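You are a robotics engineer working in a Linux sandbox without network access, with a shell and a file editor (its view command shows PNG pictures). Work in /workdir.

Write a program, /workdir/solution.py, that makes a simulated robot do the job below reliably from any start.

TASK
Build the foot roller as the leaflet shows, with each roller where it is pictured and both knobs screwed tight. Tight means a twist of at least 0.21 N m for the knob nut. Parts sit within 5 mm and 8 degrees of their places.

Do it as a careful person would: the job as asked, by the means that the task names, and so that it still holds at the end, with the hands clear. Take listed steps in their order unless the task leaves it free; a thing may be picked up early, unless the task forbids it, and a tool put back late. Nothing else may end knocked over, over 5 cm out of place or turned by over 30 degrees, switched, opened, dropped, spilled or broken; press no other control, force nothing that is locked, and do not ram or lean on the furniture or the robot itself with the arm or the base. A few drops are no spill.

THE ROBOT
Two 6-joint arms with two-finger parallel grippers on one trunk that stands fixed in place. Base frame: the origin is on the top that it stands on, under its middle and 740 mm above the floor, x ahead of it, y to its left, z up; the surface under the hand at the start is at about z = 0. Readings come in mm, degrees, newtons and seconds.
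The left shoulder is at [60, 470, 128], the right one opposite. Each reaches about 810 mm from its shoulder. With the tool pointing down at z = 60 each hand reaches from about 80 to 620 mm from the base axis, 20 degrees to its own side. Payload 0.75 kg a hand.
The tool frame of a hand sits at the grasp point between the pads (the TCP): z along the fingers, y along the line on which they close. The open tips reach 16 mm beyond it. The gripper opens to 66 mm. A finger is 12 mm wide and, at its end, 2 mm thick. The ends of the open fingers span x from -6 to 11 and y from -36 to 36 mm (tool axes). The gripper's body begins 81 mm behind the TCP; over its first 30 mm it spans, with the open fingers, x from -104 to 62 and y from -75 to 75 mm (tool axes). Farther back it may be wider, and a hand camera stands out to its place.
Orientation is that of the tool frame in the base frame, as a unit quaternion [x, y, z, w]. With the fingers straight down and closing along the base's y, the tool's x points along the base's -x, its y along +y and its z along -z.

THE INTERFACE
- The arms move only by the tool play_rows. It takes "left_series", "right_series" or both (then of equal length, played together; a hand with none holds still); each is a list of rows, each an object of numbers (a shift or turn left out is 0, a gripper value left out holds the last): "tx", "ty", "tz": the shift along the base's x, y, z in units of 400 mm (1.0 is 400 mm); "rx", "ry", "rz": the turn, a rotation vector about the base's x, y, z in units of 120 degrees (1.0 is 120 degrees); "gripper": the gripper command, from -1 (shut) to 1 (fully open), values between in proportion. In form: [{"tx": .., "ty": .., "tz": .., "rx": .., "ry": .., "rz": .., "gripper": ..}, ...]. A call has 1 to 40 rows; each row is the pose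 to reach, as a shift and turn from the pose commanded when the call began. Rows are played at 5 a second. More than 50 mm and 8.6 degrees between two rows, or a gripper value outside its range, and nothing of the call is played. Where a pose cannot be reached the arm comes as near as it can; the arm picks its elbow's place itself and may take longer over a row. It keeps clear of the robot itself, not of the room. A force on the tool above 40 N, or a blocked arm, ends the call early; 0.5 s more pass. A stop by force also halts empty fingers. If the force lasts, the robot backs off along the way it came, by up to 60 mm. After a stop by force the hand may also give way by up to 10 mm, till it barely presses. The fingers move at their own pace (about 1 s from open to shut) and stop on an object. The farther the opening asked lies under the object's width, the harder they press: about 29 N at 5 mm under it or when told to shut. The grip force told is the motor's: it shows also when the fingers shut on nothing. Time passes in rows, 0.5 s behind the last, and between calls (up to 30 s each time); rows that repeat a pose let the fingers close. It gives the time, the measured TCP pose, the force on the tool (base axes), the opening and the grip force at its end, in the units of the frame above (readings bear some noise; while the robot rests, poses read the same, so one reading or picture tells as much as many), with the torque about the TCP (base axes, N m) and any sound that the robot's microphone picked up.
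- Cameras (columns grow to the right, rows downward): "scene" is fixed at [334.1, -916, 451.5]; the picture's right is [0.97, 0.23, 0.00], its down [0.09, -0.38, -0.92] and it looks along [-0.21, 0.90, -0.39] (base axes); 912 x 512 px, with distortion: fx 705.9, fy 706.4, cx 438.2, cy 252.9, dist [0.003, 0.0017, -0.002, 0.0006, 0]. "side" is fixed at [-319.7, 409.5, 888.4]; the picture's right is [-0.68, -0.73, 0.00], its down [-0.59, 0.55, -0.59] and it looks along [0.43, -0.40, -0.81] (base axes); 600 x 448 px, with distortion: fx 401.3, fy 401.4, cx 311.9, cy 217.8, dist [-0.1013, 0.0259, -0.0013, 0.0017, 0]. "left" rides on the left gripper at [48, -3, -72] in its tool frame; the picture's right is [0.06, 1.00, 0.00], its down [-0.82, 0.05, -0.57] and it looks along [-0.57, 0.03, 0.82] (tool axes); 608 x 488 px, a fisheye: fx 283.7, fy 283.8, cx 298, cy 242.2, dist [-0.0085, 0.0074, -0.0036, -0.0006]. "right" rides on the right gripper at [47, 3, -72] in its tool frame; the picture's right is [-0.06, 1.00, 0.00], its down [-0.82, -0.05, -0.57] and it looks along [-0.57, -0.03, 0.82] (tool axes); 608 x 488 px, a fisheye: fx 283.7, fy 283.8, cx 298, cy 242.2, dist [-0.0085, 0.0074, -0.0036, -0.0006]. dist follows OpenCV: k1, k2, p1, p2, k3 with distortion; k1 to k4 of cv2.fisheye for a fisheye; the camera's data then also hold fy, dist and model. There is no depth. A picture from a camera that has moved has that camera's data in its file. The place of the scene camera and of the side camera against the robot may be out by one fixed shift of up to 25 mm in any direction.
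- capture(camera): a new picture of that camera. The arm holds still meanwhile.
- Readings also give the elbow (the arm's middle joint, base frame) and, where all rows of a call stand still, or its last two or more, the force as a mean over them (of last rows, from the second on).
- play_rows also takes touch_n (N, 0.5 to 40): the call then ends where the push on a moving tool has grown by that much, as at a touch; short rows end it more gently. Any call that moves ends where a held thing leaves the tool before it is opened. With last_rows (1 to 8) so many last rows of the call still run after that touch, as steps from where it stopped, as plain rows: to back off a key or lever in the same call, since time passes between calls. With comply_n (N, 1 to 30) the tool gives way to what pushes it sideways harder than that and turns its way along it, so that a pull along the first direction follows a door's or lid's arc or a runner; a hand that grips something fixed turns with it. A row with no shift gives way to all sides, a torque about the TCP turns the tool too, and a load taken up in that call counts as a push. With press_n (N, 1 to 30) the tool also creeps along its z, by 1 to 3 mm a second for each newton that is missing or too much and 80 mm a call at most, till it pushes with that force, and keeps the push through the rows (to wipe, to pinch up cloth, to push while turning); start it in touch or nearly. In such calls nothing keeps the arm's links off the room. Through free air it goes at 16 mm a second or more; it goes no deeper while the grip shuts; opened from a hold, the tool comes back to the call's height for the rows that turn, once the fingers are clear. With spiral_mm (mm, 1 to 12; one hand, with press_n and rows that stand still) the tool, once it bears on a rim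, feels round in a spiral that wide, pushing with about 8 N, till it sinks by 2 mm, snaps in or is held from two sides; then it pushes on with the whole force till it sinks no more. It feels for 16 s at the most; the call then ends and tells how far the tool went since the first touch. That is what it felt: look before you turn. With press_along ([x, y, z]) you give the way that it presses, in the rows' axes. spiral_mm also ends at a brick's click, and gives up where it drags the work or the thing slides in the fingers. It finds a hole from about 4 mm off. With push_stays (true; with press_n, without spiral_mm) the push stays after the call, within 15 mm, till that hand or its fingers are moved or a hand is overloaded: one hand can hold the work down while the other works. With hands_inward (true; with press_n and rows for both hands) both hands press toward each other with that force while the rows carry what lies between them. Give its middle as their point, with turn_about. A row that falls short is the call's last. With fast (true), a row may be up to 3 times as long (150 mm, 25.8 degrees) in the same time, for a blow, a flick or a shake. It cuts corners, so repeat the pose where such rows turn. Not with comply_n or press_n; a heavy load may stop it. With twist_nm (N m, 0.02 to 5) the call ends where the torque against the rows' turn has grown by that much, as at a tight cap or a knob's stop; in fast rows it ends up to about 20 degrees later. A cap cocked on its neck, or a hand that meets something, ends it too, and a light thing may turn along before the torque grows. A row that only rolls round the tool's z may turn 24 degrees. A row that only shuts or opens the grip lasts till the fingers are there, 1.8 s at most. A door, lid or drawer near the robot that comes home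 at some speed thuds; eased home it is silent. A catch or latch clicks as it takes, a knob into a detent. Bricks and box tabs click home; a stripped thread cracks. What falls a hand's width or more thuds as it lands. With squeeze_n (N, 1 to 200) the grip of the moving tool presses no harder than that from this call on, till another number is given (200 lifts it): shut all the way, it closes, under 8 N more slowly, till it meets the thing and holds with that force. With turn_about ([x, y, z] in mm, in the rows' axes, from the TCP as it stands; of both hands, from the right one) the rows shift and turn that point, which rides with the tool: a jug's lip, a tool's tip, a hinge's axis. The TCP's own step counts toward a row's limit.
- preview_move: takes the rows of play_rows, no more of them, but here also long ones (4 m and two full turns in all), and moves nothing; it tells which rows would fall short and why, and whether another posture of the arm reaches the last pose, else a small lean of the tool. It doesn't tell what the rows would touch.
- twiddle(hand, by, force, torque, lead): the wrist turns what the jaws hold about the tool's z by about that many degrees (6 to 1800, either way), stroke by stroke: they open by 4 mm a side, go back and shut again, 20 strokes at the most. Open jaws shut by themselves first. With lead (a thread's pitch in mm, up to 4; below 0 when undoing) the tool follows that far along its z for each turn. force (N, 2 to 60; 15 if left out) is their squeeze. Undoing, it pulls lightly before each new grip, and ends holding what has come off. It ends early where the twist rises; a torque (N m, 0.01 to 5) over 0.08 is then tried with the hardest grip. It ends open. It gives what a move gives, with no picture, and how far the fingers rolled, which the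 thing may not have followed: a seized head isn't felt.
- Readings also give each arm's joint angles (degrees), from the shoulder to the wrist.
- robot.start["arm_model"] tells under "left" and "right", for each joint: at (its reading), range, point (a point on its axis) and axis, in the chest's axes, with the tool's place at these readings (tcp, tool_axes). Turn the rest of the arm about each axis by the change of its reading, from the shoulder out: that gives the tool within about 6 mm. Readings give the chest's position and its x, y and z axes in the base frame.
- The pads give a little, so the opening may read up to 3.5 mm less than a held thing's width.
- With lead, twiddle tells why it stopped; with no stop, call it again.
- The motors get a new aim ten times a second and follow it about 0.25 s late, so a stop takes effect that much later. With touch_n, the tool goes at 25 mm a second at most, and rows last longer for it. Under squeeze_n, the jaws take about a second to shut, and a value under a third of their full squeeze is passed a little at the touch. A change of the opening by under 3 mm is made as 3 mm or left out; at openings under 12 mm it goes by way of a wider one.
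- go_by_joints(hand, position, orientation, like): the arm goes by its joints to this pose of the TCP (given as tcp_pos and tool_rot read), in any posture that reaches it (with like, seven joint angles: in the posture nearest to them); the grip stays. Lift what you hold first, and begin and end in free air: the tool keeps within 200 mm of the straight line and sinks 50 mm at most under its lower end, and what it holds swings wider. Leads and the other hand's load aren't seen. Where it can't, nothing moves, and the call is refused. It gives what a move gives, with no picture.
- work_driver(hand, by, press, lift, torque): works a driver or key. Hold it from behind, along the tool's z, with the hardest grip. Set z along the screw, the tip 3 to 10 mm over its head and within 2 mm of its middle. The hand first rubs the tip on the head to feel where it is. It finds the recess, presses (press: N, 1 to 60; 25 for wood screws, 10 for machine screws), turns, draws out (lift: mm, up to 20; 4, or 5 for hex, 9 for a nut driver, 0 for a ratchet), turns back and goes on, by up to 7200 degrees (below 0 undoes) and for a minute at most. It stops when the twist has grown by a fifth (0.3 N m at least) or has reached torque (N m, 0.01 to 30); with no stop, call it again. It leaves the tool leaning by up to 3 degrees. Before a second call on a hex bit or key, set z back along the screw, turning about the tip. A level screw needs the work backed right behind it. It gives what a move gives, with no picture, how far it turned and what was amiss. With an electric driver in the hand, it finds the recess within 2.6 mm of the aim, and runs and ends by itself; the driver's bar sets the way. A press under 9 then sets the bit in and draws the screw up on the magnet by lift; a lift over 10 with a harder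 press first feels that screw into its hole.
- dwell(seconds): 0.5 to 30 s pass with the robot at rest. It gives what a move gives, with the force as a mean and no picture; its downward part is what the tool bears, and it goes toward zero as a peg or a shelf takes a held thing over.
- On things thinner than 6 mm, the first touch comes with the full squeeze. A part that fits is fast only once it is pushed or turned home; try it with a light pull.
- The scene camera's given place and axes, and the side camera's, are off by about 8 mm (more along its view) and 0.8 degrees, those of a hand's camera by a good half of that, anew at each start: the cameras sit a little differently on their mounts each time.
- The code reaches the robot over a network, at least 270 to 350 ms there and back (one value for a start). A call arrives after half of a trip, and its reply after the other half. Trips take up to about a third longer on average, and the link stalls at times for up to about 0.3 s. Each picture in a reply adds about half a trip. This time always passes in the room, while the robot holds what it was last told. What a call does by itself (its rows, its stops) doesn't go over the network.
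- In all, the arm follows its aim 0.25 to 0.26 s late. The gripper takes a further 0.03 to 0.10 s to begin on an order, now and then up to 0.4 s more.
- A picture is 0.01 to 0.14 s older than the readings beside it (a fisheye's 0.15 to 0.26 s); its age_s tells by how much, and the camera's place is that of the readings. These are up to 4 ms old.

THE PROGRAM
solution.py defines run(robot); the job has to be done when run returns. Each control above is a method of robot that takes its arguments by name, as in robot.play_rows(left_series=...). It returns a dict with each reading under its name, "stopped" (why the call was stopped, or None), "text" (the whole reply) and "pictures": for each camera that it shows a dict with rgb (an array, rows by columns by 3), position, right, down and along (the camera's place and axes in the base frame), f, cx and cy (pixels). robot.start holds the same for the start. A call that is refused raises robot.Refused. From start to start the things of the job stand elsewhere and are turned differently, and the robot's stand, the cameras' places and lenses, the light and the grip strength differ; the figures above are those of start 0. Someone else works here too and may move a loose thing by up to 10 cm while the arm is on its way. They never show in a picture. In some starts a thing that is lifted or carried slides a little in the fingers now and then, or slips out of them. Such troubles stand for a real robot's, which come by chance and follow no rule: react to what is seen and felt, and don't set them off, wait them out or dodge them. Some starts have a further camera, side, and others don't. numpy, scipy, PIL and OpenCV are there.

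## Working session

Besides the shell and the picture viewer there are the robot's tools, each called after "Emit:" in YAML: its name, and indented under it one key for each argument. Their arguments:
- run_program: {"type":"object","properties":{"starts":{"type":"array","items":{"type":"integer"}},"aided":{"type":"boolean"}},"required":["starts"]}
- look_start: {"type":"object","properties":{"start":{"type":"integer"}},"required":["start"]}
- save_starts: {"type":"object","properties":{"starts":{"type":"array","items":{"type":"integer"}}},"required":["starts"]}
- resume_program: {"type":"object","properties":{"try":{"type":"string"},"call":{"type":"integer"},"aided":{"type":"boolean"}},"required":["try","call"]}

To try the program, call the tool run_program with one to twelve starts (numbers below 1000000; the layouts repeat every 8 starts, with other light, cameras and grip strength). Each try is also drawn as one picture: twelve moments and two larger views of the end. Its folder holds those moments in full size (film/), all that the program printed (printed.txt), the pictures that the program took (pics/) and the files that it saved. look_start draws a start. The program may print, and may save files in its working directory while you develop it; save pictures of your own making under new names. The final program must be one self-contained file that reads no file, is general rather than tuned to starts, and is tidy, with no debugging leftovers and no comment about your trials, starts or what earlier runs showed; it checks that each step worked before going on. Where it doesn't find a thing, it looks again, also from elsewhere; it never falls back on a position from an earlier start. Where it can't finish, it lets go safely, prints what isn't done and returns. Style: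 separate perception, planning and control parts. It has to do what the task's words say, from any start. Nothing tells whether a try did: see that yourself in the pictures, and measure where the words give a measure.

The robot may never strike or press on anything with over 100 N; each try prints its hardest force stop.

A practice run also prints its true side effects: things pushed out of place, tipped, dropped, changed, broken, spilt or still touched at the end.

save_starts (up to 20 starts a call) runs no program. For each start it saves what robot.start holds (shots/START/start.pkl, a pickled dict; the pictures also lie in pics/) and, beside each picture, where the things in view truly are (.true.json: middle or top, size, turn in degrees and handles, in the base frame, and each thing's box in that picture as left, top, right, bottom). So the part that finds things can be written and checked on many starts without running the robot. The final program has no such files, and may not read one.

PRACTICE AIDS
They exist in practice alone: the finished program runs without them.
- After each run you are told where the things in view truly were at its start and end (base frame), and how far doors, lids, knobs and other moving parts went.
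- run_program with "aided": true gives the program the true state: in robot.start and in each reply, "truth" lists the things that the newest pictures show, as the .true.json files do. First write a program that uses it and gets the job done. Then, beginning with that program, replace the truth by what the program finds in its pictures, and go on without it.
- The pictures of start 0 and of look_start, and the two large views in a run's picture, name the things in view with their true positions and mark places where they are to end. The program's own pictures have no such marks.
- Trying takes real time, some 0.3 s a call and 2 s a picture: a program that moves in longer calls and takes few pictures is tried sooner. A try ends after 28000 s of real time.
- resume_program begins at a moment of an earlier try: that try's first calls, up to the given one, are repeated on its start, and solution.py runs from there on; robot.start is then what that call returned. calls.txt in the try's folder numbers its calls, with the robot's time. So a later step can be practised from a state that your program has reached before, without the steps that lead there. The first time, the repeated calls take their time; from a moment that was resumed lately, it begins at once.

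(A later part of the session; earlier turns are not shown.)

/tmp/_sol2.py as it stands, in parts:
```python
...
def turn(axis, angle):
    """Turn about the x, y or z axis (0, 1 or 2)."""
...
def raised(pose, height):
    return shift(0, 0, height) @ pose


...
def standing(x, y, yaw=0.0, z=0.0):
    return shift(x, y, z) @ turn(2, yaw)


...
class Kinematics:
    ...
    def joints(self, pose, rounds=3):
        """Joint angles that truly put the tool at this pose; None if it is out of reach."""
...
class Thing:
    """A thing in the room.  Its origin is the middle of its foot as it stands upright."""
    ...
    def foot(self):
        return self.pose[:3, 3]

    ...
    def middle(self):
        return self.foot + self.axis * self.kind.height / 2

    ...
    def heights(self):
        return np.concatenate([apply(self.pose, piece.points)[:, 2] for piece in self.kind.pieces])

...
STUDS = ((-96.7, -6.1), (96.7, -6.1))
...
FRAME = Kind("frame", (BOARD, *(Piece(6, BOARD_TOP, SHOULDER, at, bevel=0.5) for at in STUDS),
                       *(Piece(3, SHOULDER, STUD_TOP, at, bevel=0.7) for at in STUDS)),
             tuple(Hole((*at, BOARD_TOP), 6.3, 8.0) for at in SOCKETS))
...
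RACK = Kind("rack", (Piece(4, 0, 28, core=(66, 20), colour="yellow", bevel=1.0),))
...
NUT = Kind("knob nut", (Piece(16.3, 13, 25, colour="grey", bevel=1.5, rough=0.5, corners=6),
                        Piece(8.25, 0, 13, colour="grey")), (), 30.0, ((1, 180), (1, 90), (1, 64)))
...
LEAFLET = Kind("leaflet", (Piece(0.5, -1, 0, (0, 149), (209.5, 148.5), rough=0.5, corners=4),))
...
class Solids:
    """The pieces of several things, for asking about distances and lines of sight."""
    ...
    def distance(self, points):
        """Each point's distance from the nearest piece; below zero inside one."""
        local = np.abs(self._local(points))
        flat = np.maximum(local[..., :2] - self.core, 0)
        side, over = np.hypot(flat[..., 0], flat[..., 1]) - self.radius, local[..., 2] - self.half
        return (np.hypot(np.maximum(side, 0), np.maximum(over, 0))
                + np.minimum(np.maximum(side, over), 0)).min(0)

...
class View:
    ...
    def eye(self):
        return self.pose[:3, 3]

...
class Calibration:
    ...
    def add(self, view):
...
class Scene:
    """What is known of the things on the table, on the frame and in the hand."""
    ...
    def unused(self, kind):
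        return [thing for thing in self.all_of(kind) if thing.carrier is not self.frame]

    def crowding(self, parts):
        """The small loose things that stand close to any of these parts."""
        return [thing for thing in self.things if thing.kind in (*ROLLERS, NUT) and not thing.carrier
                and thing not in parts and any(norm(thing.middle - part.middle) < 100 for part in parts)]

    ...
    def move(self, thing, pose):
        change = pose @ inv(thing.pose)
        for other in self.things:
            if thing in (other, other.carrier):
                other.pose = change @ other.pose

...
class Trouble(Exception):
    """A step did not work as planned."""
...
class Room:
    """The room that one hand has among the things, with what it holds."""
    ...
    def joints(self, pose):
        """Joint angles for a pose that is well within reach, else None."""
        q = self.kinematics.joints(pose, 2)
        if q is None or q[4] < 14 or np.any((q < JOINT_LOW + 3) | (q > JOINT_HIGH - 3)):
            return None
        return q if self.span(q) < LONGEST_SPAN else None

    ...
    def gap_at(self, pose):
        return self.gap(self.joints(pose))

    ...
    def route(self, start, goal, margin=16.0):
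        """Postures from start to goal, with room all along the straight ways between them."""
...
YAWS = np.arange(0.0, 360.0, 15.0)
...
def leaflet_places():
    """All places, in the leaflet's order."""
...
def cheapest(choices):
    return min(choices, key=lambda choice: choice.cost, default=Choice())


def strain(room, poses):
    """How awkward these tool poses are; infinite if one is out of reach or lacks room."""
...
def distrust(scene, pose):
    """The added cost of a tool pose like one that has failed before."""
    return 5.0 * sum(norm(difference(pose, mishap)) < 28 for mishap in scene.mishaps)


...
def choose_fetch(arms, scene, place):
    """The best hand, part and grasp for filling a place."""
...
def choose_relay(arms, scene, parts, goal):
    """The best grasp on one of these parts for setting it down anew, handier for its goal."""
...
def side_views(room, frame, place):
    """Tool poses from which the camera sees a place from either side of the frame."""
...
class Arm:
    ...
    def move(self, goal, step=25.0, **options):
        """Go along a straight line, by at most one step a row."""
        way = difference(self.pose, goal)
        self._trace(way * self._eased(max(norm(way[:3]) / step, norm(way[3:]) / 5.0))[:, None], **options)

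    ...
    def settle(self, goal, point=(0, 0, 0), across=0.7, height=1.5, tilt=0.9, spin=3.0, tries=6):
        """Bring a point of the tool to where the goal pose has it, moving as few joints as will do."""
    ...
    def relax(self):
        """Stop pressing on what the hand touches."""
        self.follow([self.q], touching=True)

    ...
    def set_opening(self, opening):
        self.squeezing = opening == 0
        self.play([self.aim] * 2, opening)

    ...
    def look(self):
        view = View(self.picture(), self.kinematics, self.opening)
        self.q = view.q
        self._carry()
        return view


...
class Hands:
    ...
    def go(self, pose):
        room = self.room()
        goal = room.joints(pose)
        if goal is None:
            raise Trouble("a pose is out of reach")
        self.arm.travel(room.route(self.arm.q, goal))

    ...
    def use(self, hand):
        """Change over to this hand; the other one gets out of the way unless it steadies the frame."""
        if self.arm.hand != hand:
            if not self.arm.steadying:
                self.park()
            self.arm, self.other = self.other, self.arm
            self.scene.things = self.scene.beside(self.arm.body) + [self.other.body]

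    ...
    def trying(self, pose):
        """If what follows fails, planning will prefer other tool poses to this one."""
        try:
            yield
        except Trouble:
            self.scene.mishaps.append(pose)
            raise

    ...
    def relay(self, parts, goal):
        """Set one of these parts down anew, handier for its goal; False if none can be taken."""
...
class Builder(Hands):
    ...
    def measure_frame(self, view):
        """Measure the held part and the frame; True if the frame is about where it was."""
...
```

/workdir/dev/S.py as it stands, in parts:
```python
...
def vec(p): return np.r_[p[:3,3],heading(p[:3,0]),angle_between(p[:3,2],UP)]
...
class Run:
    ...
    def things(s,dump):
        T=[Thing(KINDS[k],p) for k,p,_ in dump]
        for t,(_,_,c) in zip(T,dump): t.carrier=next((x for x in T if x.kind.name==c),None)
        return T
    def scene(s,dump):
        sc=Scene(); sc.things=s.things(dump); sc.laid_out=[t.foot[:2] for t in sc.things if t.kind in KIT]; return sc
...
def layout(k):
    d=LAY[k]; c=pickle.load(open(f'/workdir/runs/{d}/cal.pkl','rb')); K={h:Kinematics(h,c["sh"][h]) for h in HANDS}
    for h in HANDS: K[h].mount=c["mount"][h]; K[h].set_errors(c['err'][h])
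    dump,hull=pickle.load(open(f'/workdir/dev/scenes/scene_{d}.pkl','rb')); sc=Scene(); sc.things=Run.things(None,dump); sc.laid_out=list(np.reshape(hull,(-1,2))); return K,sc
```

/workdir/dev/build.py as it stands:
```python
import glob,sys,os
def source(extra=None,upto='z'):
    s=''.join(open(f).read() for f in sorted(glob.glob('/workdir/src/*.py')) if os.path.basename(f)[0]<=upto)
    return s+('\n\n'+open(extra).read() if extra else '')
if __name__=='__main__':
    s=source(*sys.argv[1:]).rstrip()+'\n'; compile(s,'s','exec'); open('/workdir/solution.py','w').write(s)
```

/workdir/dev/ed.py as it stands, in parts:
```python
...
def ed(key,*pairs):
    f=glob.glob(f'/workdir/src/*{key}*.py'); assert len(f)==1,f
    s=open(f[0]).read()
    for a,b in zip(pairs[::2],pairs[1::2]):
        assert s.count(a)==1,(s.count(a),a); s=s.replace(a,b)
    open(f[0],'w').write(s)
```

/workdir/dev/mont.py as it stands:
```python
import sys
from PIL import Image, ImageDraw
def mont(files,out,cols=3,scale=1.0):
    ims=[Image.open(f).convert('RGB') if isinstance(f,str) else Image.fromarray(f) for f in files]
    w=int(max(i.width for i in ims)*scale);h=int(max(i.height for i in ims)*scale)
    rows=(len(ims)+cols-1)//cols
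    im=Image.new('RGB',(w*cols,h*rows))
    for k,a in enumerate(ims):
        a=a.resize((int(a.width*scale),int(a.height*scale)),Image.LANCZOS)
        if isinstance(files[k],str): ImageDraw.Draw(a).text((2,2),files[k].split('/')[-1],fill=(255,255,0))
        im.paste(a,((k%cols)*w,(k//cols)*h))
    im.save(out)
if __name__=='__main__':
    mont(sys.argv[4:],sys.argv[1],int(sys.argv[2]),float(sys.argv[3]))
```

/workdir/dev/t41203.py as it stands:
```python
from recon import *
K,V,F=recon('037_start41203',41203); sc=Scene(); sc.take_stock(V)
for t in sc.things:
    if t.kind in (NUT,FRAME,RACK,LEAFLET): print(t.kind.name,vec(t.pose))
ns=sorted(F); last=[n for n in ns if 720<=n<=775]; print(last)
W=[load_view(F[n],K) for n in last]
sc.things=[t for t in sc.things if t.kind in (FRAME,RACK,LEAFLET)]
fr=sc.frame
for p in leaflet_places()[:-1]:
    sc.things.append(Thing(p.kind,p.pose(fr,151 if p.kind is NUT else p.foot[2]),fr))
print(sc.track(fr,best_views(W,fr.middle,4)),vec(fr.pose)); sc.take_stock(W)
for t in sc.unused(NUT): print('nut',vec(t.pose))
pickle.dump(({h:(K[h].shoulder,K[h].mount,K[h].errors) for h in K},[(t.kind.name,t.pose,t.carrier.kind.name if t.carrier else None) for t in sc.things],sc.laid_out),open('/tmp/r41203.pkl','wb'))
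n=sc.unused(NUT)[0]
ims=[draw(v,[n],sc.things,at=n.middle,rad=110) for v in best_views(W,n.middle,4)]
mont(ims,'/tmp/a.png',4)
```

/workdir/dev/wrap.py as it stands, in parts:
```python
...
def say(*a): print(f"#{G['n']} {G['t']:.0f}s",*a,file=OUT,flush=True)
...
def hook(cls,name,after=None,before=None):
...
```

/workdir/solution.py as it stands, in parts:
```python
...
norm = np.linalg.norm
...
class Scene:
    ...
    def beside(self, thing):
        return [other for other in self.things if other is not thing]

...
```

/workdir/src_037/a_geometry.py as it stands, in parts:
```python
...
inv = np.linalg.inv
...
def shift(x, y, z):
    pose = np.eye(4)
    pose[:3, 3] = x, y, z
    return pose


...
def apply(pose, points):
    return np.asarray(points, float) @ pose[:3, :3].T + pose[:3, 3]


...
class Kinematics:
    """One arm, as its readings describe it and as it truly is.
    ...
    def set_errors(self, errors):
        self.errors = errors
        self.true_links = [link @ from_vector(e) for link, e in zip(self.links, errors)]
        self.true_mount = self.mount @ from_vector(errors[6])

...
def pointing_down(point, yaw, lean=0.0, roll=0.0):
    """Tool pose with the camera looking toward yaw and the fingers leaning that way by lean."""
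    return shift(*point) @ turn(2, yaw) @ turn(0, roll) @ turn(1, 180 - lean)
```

```bash
cd /workdir/dev; ls /tmp/r41203.pkl || python3 t41203.py; cat S.py; cat > t41203e.py <<'EOF'
from S import *
Kd,dump,laid=pickle.load(open('/tmp/r41203.pkl','rb')); K={}
for h,(s,m,e) in Kd.items(): K[h]=Kinematics(h,s); K[h].mount=m; K[h].set_errors(e)
sc=Scene(); sc.things=Run.things(None,dump); sc.laid_out=laid; arms=list(K.values()); nut=sc.unused(NUT)[0]; fr=sc.frame; P=fr.pose
for t in sc.things:
    if not t.carrier: print(t.kind.name,vec(t.pose))
print('nut in frame',apply(inv(P),nut.foot))
for end in (0,1):
  for k in arms:
    room=Room(k,sc.things,34)
    for z in (35,45,60):
      for lean in (35,45,55,65,-35,-45,-55,-65):
        out=[]
        for yaw in range(-60,61,20):
            base=0 if end==0 else 180
            tool=P@pointing_down((*STUDS[end],z),base+yaw+(180 if lean<0 else 0),lean)
            out.append(min(room.gap_at(tool@shift(0,0,-b)) for b in (0,20,45)))
        if max(out)>0: print(end,k.hand,z,lean,np.round(out))
EOF
python3 t41203e.py; sed -n 1,207p ../src/a_geometry.py | grep -n "def pointing_down" -A12
```

```text
/tmp/r41203.pkl
import os
os.environ['OMP_NUM_THREADS']=os.environ['OPENBLAS_NUM_THREADS']='1'
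import build,pickle,json,time,sys,glob
_f=f'/tmp/_sol{os.getpid()%4}.py'
open(_f,'w').write(build.source())
exec(compile(build.source(),_f,'exec'))
from mont import mont
np.set_printoptions(precision=2,suppress=True,linewidth=200)
cv2.setNumThreads(1)
def load_pic(f):
    p=json.load(open(f[:-4]+'.json')); p['rgb']=cv2.imread(f)[...,::-1].copy(); return p
def kin(st):
    start=pickle.load(open(f'/workdir/shots/{st}/start.pkl','rb')); K={h:make_kinematics(start,h) for h in HANDS}
    for h,e in pickle.load(open(f'/workdir/dev/err{st}.pkl','rb')).items(): K[h].set_errors(e)
    return K
def load_view(f,K,opening=66):
    h='left' if 'left' in f else 'right'; return View(load_pic(f),K[h],opening)
def rect(v,o,ex,ey,w,h,px=450,tick=5,title=''):
    s=px/w; a,b=np.meshgrid(np.arange(int(w*s))/s-w/2,h/2-np.arange(int(h*s))/s)
    u=v.project(np.array(o)+a[...,None]*ex+b[...,None]*ey).astype(np.float32)
    im=cv2.remap(v.rgb,u[...,0],u[...,1],cv2.INTER_CUBIC); g=im.copy()
    for t in np.arange(-int(w/2/tick),int(w/2/tick)+1)*tick:
        x=int(round((t+w/2)*s)); cv2.line(g,(x,0),(x,im.shape[0]),(255,0,255) if t==0 else (0,0,255))
        for i in(g,im): cv2.putText(i,str(t),(x-8,10),0,.35,(255,255,0))
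    for t in np.arange(-int(h/2/tick),int(h/2/tick)+1)*tick:
        y=int(round((h/2-t)*s)); cv2.line(g,(0,y),(im.shape[1],y),(255,0,255) if t==0 else (0,0,255))
        for i in(g,im): cv2.putText(i,str(t),(0,y+4),0,.35,(255,255,0))
    im=cv2.addWeighted(im,.75,g,.25,0); cv2.putText(im,title,(30,30),0,.5,(255,255,255)); return im
def top(v,o,w,h=None,yaw=0,**k):
    T=turn(2,yaw); return rect(v,o,T[:3,0],T[:3,1],w,h or w,**k)
def side(v,o,w,h=None,**k):
    return rect(v,o,unit(np.cross(np.array(o)-v.eye,UP)),UP,w,h or w,**k)
def survey(d):
    c=pickle.load(open(d+'/cal.pkl','rb')); K={h:Kinematics(h,c["sh"][h]) for h in HANDS}
    for h in HANDS: K[h].mount=c["mount"][h]; K[h].camera_bias=c.get("bias",{}).get(h,np.zeros(3))
    for h in HANDS: K[h].set_errors(c['err'][h])
    fs=[f for f in sorted(glob.glob(d+'/pics/*.png')) if '/000_' not in f][:24]
    for h in HANDS: K[h].camera_cast=colour_cast([load_pic(f) for f in fs if h in f])
    V=[load_view(f,K) for f in fs]
    return K,V,c
RUNS=[f'/workdir/runs/009_start{s}' for s in (0,2,3,12,13,14,15)]
def truths(st):
    th={}
    for f in glob.glob(f'/workdir/shots/{st%8}/pics/*.true.json'):
        for t in json.load(open(f))['things']: th[(t['name'],tuple(t['centre']))]=t
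    return list(th.values())
KIND={k.name:k for k in (AXLE,NUT,RIBBED,KNOBBED,LONG,CHEEK)}; KIND['roller frame']=FRAME
def draw(v,things,others=(),px=380,pad=12,at=None,rad=None,title=''):
    E=[Edges(t,v,Solids([o for o in others if o is not t]) if [o for o in others if o is not t] else None,np.eye(4),np.zeros(6),0) for t in things]
    E=[e for e in E if e.count]
    U=np.concatenate([e.pixels for e in E]) if E else np.array([[60.,0],[548,488]])
    c=(U.max(0)+U.min(0))/2 if at is None else v.project(at); r=rad or (U.max(0)-U.min(0)).max()/2+pad; s=px/(2*r)
    M=np.array([[s,0,px/2-s*c[0]],[0,s,px/2-s*c[1]]]); im=cv2.warpAffine(v.rgb,M,(px,px),flags=cv2.INTER_CUBIC)
    for e in E:
        g=(e.worth*np.exp(-.25*(e.places/e.blur[:,None])**2)).max(1)
        for u,k in zip(e.pixels,g): cv2.circle(im,((u-c)*s+px/2).round().astype(int),1,(0,0,255) if k>.35 else (255,0,0),-1)
    cv2.putText(im,title,(3,12),0,.42,(0,0,0),3); cv2.putText(im,title,(3,12),0,.42,(255,255,0)); return im
def vec(p): return np.r_[p[:3,3],heading(p[:3,0]),angle_between(p[:3,2],UP)]
def near_views(V,p,n):
    V=[v for v in V if sample(v.free,v.project(p)[None])[0]]
    return sorted(V,key=lambda v:norm(v.eye-p))[:n]

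KINDS={k.name:k for k in (AXLE,NUT,RIBBED,KNOBBED,LONG,CHEEK,FRAME,RACK,LEAFLET,GRIPPER)}
class Run:
    def __init__(s,d):
        s.d=d=d if d.startswith('/') else '/workdir/runs/'+d; s.c=c=pickle.load(open(d+'/cal.pkl','rb'))
        s.K={}
        for h in HANDS:
            k=s.K[h]=Kinematics(h,c['sh'][h]); k.mount=c['mount'][h]; k.camera_bias=c.get('bias',{}).get(h,np.zeros(3)); k.set_errors(c['err'][h])
        fs=sorted([f for f in glob.glob(d+'/pics/*.png') if '/000_' not in f],key=lambda f:int(os.path.basename(f).split('_')[0]))
        for h in HANDS:
            if 'cast' in c: s.K[h].camera_cast=c['cast'][h]
            elif not os.environ.get('NOCAST'): s.K[h].camera_cast=colour_cast([load_pic(f) for f in fs[:24] if h in f])
        s.files=dict(zip(sorted(c['views']),fs[len(fs)-len(c['views']):] if len(fs)>len(c['views']) else fs)); s.fits=c['fits']
    def view(s,n):
        h,o=s.c['views'][n]; v=View(load_pic(s.files[n]),s.K[h],o); v.n=n; return v
    def things(s,dump):
        T=[Thing(KINDS[k],p) for k,p,_ in dump]
        for t,(_,_,c) in zip(T,dump): t.carrier=next((x for x in T if x.kind.name==c),None)
        return T
    def scene(s,dump):
        sc=Scene(); sc.things=s.things(dump); sc.laid_out=[t.foot[:2] for t in sc.things if t.kind in KIT]; return sc
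def terr(t,truth):
    c=[x for x in truth or [] if x['name'].endswith(t.kind.name)]
    return min((t.middle-x['centre'] for x in c),key=norm,default=None)
LAY=['013_start0','013_start1','009_start2','013_start3','009_start12','013_start5','009_start14','009_start15']
def layout(k):
    d=LAY[k]; c=pickle.load(open(f'/workdir/runs/{d}/cal.pkl','rb')); K={h:Kinematics(h,c["sh"][h]) for h in HANDS}
    for h in HANDS: K[h].mount=c["mount"][h]; K[h].set_errors(c['err'][h])
    dump,hull=pickle.load(open(f'/workdir/dev/scenes/scene_{d}.pkl','rb')); sc=Scene(); sc.things=Run.things(None,dump); sc.laid_out=list(np.reshape(hull,(-1,2))); return K,sc
leaflet [ 356.25 -116.28    6.1   -82.82   60.  ]
frame [ 163.03   11.06    1.45 -111.37    0.  ]
rack [342.91 221.52  -0.35  60.07   0.  ]
knob nut [ 89.48 -42.83   0.35 -22.08   0.  ]
nut in frame [ 76.99 -48.86  -1.1 ]
0 left 35 55 [  0.   1.   1.   1.   1. -inf   1.]
0 left 35 65 [ -6.  -4.   3.   3.   3. -inf   3.]
0 left 35 -55 [ -6. -18.  -6.   1.   1. -inf   1.]
0 left 45 55 [  3.   4.   5.   9.   9. -inf   5.]
0 left 45 65 [ -6.   3.   5.  10.  11. -inf   4.]
0 left 45 -55 [ -9.  -8.  -3.   4.   2. -inf   2.]
0 left 60 45 [  3.   3.   3.   3.   3. -inf   3.]
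0 left 60 55 [  4.   5.   6.  11.  11. -inf   5.]
0 left 60 65 [ -5.   5.   5.  11.  11. -inf   5.]
0 left 60 -55 [ -9.  -4.   2.   4.   2. -inf   2.]
0 left 60 -65 [ -5. -18.  -6.  11.  11. -inf   5.]
1 right 35 55 [-20.   1.   1.   1.   1.   1.   1.]
1 right 35 65 [-22.   3.   3. -inf -inf   3.   3.]
1 right 35 -55 [-20.   1.   1.   1.   1.  -2.  -6.]
1 right 45 35 [ -1.  -0.  -1.   0. -inf  -8.  -8.]
1 right 45 45 [ -6.   7.   7.   8. -inf  -0.  -1.]
1 right 45 55 [-18.  10.  11.  11.   6.   5.   4.]
1 right 45 65 [-22.   9.  11. -inf -inf   5.   5.]
1 right 45 -55 [-18.   1.   2.   4.   2.  -4.  -9.]
1 right 60 35 [ 6.  8.  9.  3.  0.  0. -2.]
1 right 60 45 [  0.  10.  11.  11. -inf   5.   3.]
1 right 60 55 [-12.   9.  11.  10.   5.   4.   4.]
1 right 60 65 [-21.   9.  11.  10. -inf   4.   5.]
1 right 60 -55 [-12.   1.   2.   4.   2.  -4.  -9.]
1 right 60 -65 [-21.   9.  11.  10.   5.   4.   5.]
203:def pointing_down(point, yaw, lean=0.0, roll=0.0):
204-    """Tool pose with the camera looking toward yaw and the fingers leaning that way by lean."""
205-    return shift(*point) @ turn(2, yaw) @ turn(0, roll) @ turn(1, 180 - lean)
206-
207-
```

```bash
cd /workdir/runs/037_start41203; ls; cat printed.txt; sed -n 585,640p calls.txt | cut -c1-150
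```

```text
calls.txt
film
film.png
pics
printed.txt
solution.py
right axle: the axle slipped out of the fingers
right knob nut: no knob nut can be fetched
right knob nut: no knob nut can be fetched
right knob nut: no knob nut can be fetched
right knob nut: no knob nut can be fetched
right knob nut: no knob nut can be fetched
right knob nut: no knob nut can be fetched
right knob nut: no knob nut can be fetched
right knob nut: no knob nut can be fetched
Not done: right knob nut
585 1253.2 s play_rows
586 1254.6 s play_rows
587 1256.8 s play_rows
588 1257.2 s capture
589 1259.5 s play_rows
590 1264.2 s play_rows
591 1265.4 s play_rows
592 1267.0 s play_rows
593 1269.7 s play_rows
594 1271.3 s play_rows
595 1271.7 s capture
596 1277.7 s play_rows
597 1278.0 s capture
598 1286.8 s play_rows
599 1287.1 s capture
600 1290.1 s play_rows
601 1290.5 s capture
602 1293.7 s play_rows
603 1294.0 s capture
604 1299.6 s play_rows
605 1300.0 s capture
606 1302.6 s play_rows
607 1302.9 s capture
608 1307.9 s play_rows
609 1309.5 s play_rows
610 1316.0 s play_rows
611 1316.3 s capture
612 1328.7 s play_rows
613 1329.1 s capture
614 1336.5 s play_rows
615 1336.8 s capture
616 1341.8 s play_rows
617 1342.2 s capture
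618 1348.6 s play_rows
619 1348.9 s capture
620 1352.9 s play_rows
621 1358.4 s play_rows
622 1358.7 s capture
623 1365.4 s play_rows
624 1365.8 s capture
625 1371.4 s play_rows
626 1371.7 s capture
627 1375.7 s play_rows
628 1376.0 s capture
629 1380.7 s play_rows
630 1387.1 s play_rows
631 1387.4 s capture
632 1392.5 s play_rows
633 1392.8 s capture
634 1395.8 s play_rows
635 1396.1 s capture
636 1399.7 s play_rows
637 1400.0 s capture
638 1414.8 s play_rows
639 1415.1 s capture
640 1419.8 s play_rows
```

```bash
cd /workdir/dev; cat ed.py; sed -n 1,60p ../src/a_geometry.py; sed -n 190,207p ../src/a_geometry.py; cat sum.sh; nproc
```

```text
import glob
def ed(key,*pairs):
    f=glob.glob(f'/workdir/src/*{key}*.py'); assert len(f)==1,f
    s=open(f[0]).read()
    for a,b in zip(pairs[::2],pairs[1::2]):
        assert s.count(a)==1,(s.count(a),a); s=s.replace(a,b)
    open(f[0],'w').write(s)
"""Builds the foot roller: axles, rollers, top cheek and knob nuts, in the leaflet's order.

Lengths are in mm and angles in degrees.  Poses are 4 x 4 matrices in the base frame.
"""
import itertools
from collections import Counter
from contextlib import contextmanager
from dataclasses import dataclass, replace
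from functools import cached_property

import cv2
import numpy as np
from scipy import ndimage, sparse
from scipy.sparse.csgraph import connected_components, dijkstra
from scipy.spatial.transform import Rotation

# ======================================================================================
# Geometry
# ======================================================================================

UP = np.array([0.0, 0.0, 1.0])
inv = np.linalg.inv
norm = np.linalg.norm


def shift(x, y, z):
    pose = np.eye(4)
    pose[:3, 3] = x, y, z
    return pose


def turn(axis, angle):
    """Turn about the x, y or z axis (0, 1 or 2)."""
    c, s = np.cos(np.radians(angle)), np.sin(np.radians(angle))
    i, j = (axis + 1) % 3, (axis + 2) % 3
    pose = np.eye(4)
    pose[i, i], pose[i, j], pose[j, i], pose[j, j] = c, -s, s, c
    return pose


def from_vector(v):
    """Pose from a shift and a rotation vector."""
    pose = shift(*v[:3])
    pose[:3, :3] = cv2.Rodrigues(np.radians(np.asarray(v[3:6], float)))[0]
    return pose


def difference(a, b):
    """Shift and rotation vector, in base axes, that lead from pose a to pose b."""
    spin = Rotation.from_matrix(b[:3, :3] @ a[:3, :3].T).as_rotvec(degrees=True)
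    return np.r_[b[:3, 3] - a[:3, 3], spin]


def moved(pose, v):
    """The pose after a shift and a turn about its own origin, both in base axes."""
    out = from_vector(v)
    out[:3, :3] = out[:3, :3] @ pose[:3, :3]
    out[:3, 3] += pose[:3, 3]
    return out

        """Joint angles that truly put the tool at this pose; None if it is out of reach."""
        offsets = self.errors[range(6), np.add(JOINT_AXES, 3)]
        aim = pose
        for k in range(rounds):
            q = self.read_joints(aim)
            if q is None:
                return None
            q = q - offsets
            if k < rounds - 1:
                aim = aim @ inv(self.tool(q)) @ pose
        return q


def pointing_down(point, yaw, lean=0.0, roll=0.0):
    """Tool pose with the camera looking toward yaw and the fingers leaning that way by lean."""
    return shift(*point) @ turn(2, yaw) @ turn(0, roll) @ turn(1, 180 - lean)


for r in /workdir/runs/$1*; do echo "== $(basename $r)"; grep -h "TROUBLE\|CRASH\|Error\|END\|TIGHT\|LOSE\|heard\|FAIL\|PUT_DOWN\|PUSH\|leant\|out of reach\|STOCK \[(" $r/out.txt | cut -c1-${2:-170} | head -${3:-14}; done
2
```

```bash
cd /workdir/dev; cat > e2.py <<'EOF'
from ed import ed
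ed('i_choose','''# ======================================================================================
# Planning: where to look from
''','''# ======================================================================================
# Planning: drawing the frame away from a part that it hems in
# ======================================================================================

POST_OPENING = 34.0
STAND_OFF = shift(0, 0, -55)


@dataclass
class Drag(Choice):
    hand: str = None
    grip: np.ndarray = None    # the frame's pose in the tool's axes
    change: np.ndarray = None  # the frame's move, in its own axes


def dragged(post, way):
    """The frame's move, in its own axes, as one post is drawn this way and the other end trails."""
    return standing(*np.add(post, way), np.degrees(way[1] / (1.8 * post[0]))) @ shift(-post[0], -post[1], 0)


def choose_drag(arms, scene, parts):
    """The best way to draw the frame, by a post, from one of these parts that could be taken but for it."""
    frame, rest = scene.frame, Scene()
    rest.things, rest.laid_out = [t for t in scene.things if frame not in (t, t.carrier)], scene.laid_out
    wanted = choose_relay(arms, rest, [part for part in parts if part.heights.min() < 8], frame.foot)
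    if wanted.cost == np.inf:
        return wanted

    def clearance(change):
        return Solids([Thing(FRAME, frame.pose @ change)]).distance(wanted.thing.middle[None])[0]

    choices = []
    for kinematics, post, aside in itertools.product(arms, STUDS, range(-40, 41, 20)):
        grip = inv(pointing_down((*post, 48), 90 + 90 * np.sign(post[0]) + aside, 55))
        tool = frame.pose @ inv(grip)
        cost = strain(Room(kinematics, scene.things, POST_OPENING), [tool, tool @ STAND_OFF]) + distrust(scene, tool)
        room = Room(kinematics, rest.things, POST_OPENING, FRAME, grip)
        for bearing in YAWS[::2] if cost < np.inf else ():
            halfway, change = (dragged(post, length * turn(2, bearing)[:2, 0]) for length in (24, 48))
            gain = clearance(change) - clearance(np.eye(4))
            if gain > 15:
                path = [raised(frame.pose @ step @ inv(grip), 5) for step in (halfway, change)]
                total = cost + strain(room, path + [path[-1] @ STAND_OFF]) + (48 - gain) / 6
                choices.append(Drag(total, tool, kinematics.hand, grip, change))
    return cheapest(choices)


# ======================================================================================
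# Planning: where to look from
''')
ed('p_job','''    def fetch(self, place):
        """Pick up a part for this place, first standing it up or passing it on if need be."""
''','''    def view_frame(self, place):
        """Measure the frame from its sides."""
        for pose in side_views(self.room(), self.scene.frame, place):
            self.go(pose)
            if self.measure_frame(self.arm.look()):
                return

    def make_room(self, place, parts):
        """Draw the frame over the table, away from one of these parts; False if that would not help."""
        drag = choose_drag(self.kinematics, self.scene, parts)
        if drag.cost == np.inf:
            return False
        self.use(drag.hand)
        arm, frame = self.arm, self.scene.frame
        self.view_frame(place)
        pose, goal = frame.pose @ inv(drag.grip), frame.pose @ drag.change
        with self.trying(drag.pose):
            arm.set_opening(POST_OPENING)
            self.go(pose @ STAND_OFF)
            try:
                arm.settle(pose @ STAND_OFF, across=2, height=2, tilt=2, tries=3)
                arm.move(pose, 6, lead=1)
                arm.settle(pose, across=1.5, height=2, tilt=2, tries=3)
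                arm.set_opening(0)
                if abs(arm.opening - POST_WIDTH) > 4.5:
                    raise Trouble("the frame's post was not gripped")
                arm.move(goal @ inv(drag.grip), 3, lead=1, touching=True)
                self.scene.move(frame, goal)
            finally:
                arm.relax()
                arm.set_opening(POST_OPENING)
                arm.move(arm.pose @ STAND_OFF, 6, lead=1)
        self.view_frame(place)
        return True

    def fetch(self, place):
        """Pick up a part for this place, first standing it up, passing it on or making room if need be."""
''','''            if not (self.relay(parts, goal) or self.relay(self.scene.crowding(parts), goal)):
''','''            if not (self.relay(parts, goal) or self.relay(self.scene.crowding(parts), goal)
                    or self.make_room(place, parts)):
''')
ed('i_choose','POST_OPENING = 34.0\n','POST_WIDTH, POST_OPENING = 12.0, 34.0\n')
EOF
python3 e2.py; cat > t41203f.py <<'EOF'
from S import *
Kd,dump,laid=pickle.load(open('/tmp/r41203.pkl','rb')); K={}
for h,(s,m,e) in Kd.items(): K[h]=Kinematics(h,s); K[h].mount=m; K[h].set_errors(e)
sc=Scene(); sc.things=Run.things(None,dump); sc.laid_out=laid; arms=list(K.values()); nut=sc.unused(NUT)[0]; fr=sc.frame; P=fr.pose
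pl=leaflet_places()[-1]
for i in range(4):
    t0=time.time(); g=choose_fetch(arms,sc,pl); print('fetch',g.cost,round(time.time()-t0,1))
    if g.cost<np.inf: break
    t0=time.time(); d=choose_drag(arms,sc,[nut]); print('drag',d.cost,round(time.time()-t0,1))
    if d.cost==np.inf: break
    print(d.hand,vec(d.pose),vec(d.change))
    k=K[d.hand]; room=Room(k,sc.things,34); sv=list(side_views(room,fr,pl)); print(len(sv))
    r=room.route(room.joints(sv[0]),room.joints(d.pose@STAND_OFF)); print('route',len(r),np.array(r))
    sc.move(fr,fr.pose@d.change)
EOF
python3 t41203f.py
```

```text
fetch inf 4.0
drag 4.321601481662427 1.3
right [ 122.12  -76.77   49.45 -151.37  125.  ] [-22.7   18.52   0.    13.68   0.  ]
2
route 3 [[ 96.57   7.4   79.74  -1.04  94.53  97.73]
 [102.81   1.16  97.24  -4.7   84.6  119.27]
 [112.29   9.63 126.55 -69.06  63.15 128.47]]
fetch 10.211545094210974 3.9
```

```bash
cd /workdir/dev; cat > evaldrag.py <<'EOF'
from S import *
rng=np.random.default_rng(int(sys.argv[1]))
for L in map(int,sys.argv[2:]):
    K,sc0=layout(L); arms=list(K.values()); places=leaflet_places()
    for trial in range(14):
        sc=Scene(); sc.laid_out=sc0.laid_out; sc.things=[replace(t) for t in sc0.things if t.kind in (FRAME,RACK,LEAFLET)]
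        fr=sc.frame; P=fr.pose; n=rng.choice([8,12,14,15]); pl=places[n]
        for p in places[:n]: sc.things.append(Thing(p.kind,p.pose(fr,151 if p.kind is NUT else p.foot[2]),fr))
        while True:
            xy=rng.uniform((-190,-100),(190,100)); t=Thing(pl.kind,P@standing(*xy,rng.uniform(0,60),-P[2,3]))
            d=Solids([fr]).distance(t.middle[None])[0]
            if 22<d<60 and Room(arms[0],sc.things,0).solids.distance(t.middle[None])[0]>22: break
        sc.things.append(t); log=[]
        for i in range(5):
            c=choose_fetch(arms,sc,pl).cost
            if c==np.inf: c=100+choose_relay(arms,sc,[t],t.foot).cost
            log.append(f'{c:.1f}')
            if c<np.inf: break
            d_=choose_drag(arms,sc,[t])
            if d_.cost==np.inf: log.append('NO DRAG'+('' if hasattr(d_,'hand') else '*')); break
            log.append(f'[drag {d_.cost:.1f}]'); sc.move(fr,fr.pose@d_.change)
        print(L,n,pl.kind.name,np.round(xy),round(d),np.round(t.foot[:2]),' '.join(log),np.round(vec(inv(P)@fr.pose)[[0,1,3]]) if len(log)>1 else '',flush=True)
EOF
(timeout 560 python3 evaldrag.py 0 0 1 2 3 > /tmp/d0.txt 2>&1 &  timeout 560 python3 evaldrag.py 1 4 5 6 7 > /tmp/d1.txt 2>&1; wait); cat /tmp/d0.txt /tmp/d1.txt | wc -l; cat /tmp/d0.txt /tmp/d1.txt | grep -i "inf\|error"
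```

```text
112
0 15 knob nut [138.   8.] 23 [ 164. -161.] inf [drag 4.2] 0.3 [-43. -11.   8.]
0 14 knob nut [-42. -73.] 49 [104.  27.] inf [drag 5.8] 1.9 [ 23.  19. -14.]
0 14 knob nut [-62. -70.] 46 [109.  47.] inf [drag 5.0] 0.9 [ 23.  19. -14.]
1 14 knob nut [-0. 49.] 25 [241.  22.] inf [drag 7.8] 5.5 [-20. -19. -14.]
2 8 ribbed roller [70. 65.] 41 [99. 44.] inf [drag 4.7] 1.9 [-20. -19. -14.]
2 14 knob nut [-41.  51.] 27 [126. -65.] inf [drag 5.8] 5.0 [ 20. -19.  14.]
2 12 ribbed roller [-6. 80.] 56 [ 93. -33.] inf [drag 7.3] 3.8 [ 20. -19.  14.]
4 14 knob nut [-90.  50.] 26 [229. 116.] inf [drag 4.2] 0.7 [ 20. -19.  14.]
5 15 knob nut [ 2. 57.] 33 [114. -14.] inf [drag 7.3] 7.4 [-20. -19. -14.]
5 14 knob nut [40. 61.] 37 [103.  22.] inf [drag 5.8] 5.4 [-20. -19. -14.]
5 15 knob nut [65. 69.] 45 [91. 46.] inf [drag 4.9] 2.4 [-20. -19. -14.]
7 14 knob nut [  5. -48.] 24 [153.   0.] inf [drag 7.2] 5.5 [-23.  19.  14.]
```

```bash
cd /workdir/dev; cp wrap.py wrap3.py; cat >> wrap3.py <<'EOF'
hook(Builder,'make_room',before=lambda s,p,parts:(say(' MAKE_ROOM',vec(s.scene.frame.pose)),s.scene.frame.pose)[1],after=lambda s,r,b,p,parts:say(' MADE_ROOM',r,vec(inv(b)@s.scene.frame.pose)))
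_cd=choose_drag
def choose_drag(*a):
    d=_cd(*a); say(' DRAG',*((d.hand,round(d.cost,1),vec(d.pose),vec(d.change)) if d.cost<np.inf else ('none',))); return d
def _exercise(s,p):
    fr=s.scene.frame
    if 'stages' not in G:
        G['rng']=r=np.random.default_rng(int(abs(s.kinematics[0].errors).sum()*1000))
        G['stages']=[] if norm(fr.foot[:2]-(163,11))<10 else [int(r.integers(4,14)),int(r.integers(14,16))]; G['side']=r.choice([-1,1]); say('STAGES',G['stages'])
    n=s.places.index(p)
    if n in G['stages']:
        G['stages'].remove(n); G['side']*=-1
        for k in range(4):
            t=Thing(NUT,fr.pose@standing(G['rng'].uniform(-110,110),G['side']*50,0,-fr.foot[2])); s.scene.things.append(t)
            try: done=s.make_room(p,[t])
            finally: s.scene.things=s.scene.beside(t)
            if done: break
hook(Builder,'fetch',before=_exercise)
EOF
python3 build.py wrap3.py; grep -c . ../solution.py; grep -n "^@dataclass" -A1 ../src/i_choose.py | grep class
```

```text
2190
6:@dataclass(frozen=True)
7-class Handling:
29:@dataclass
30-class Place:
57:@dataclass
58-class Choice:
65:@dataclass
66-class Grasp(Choice):
74:@dataclass
75-class Delivery(Choice):
307:@dataclass
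308-class Drag(Choice):
```

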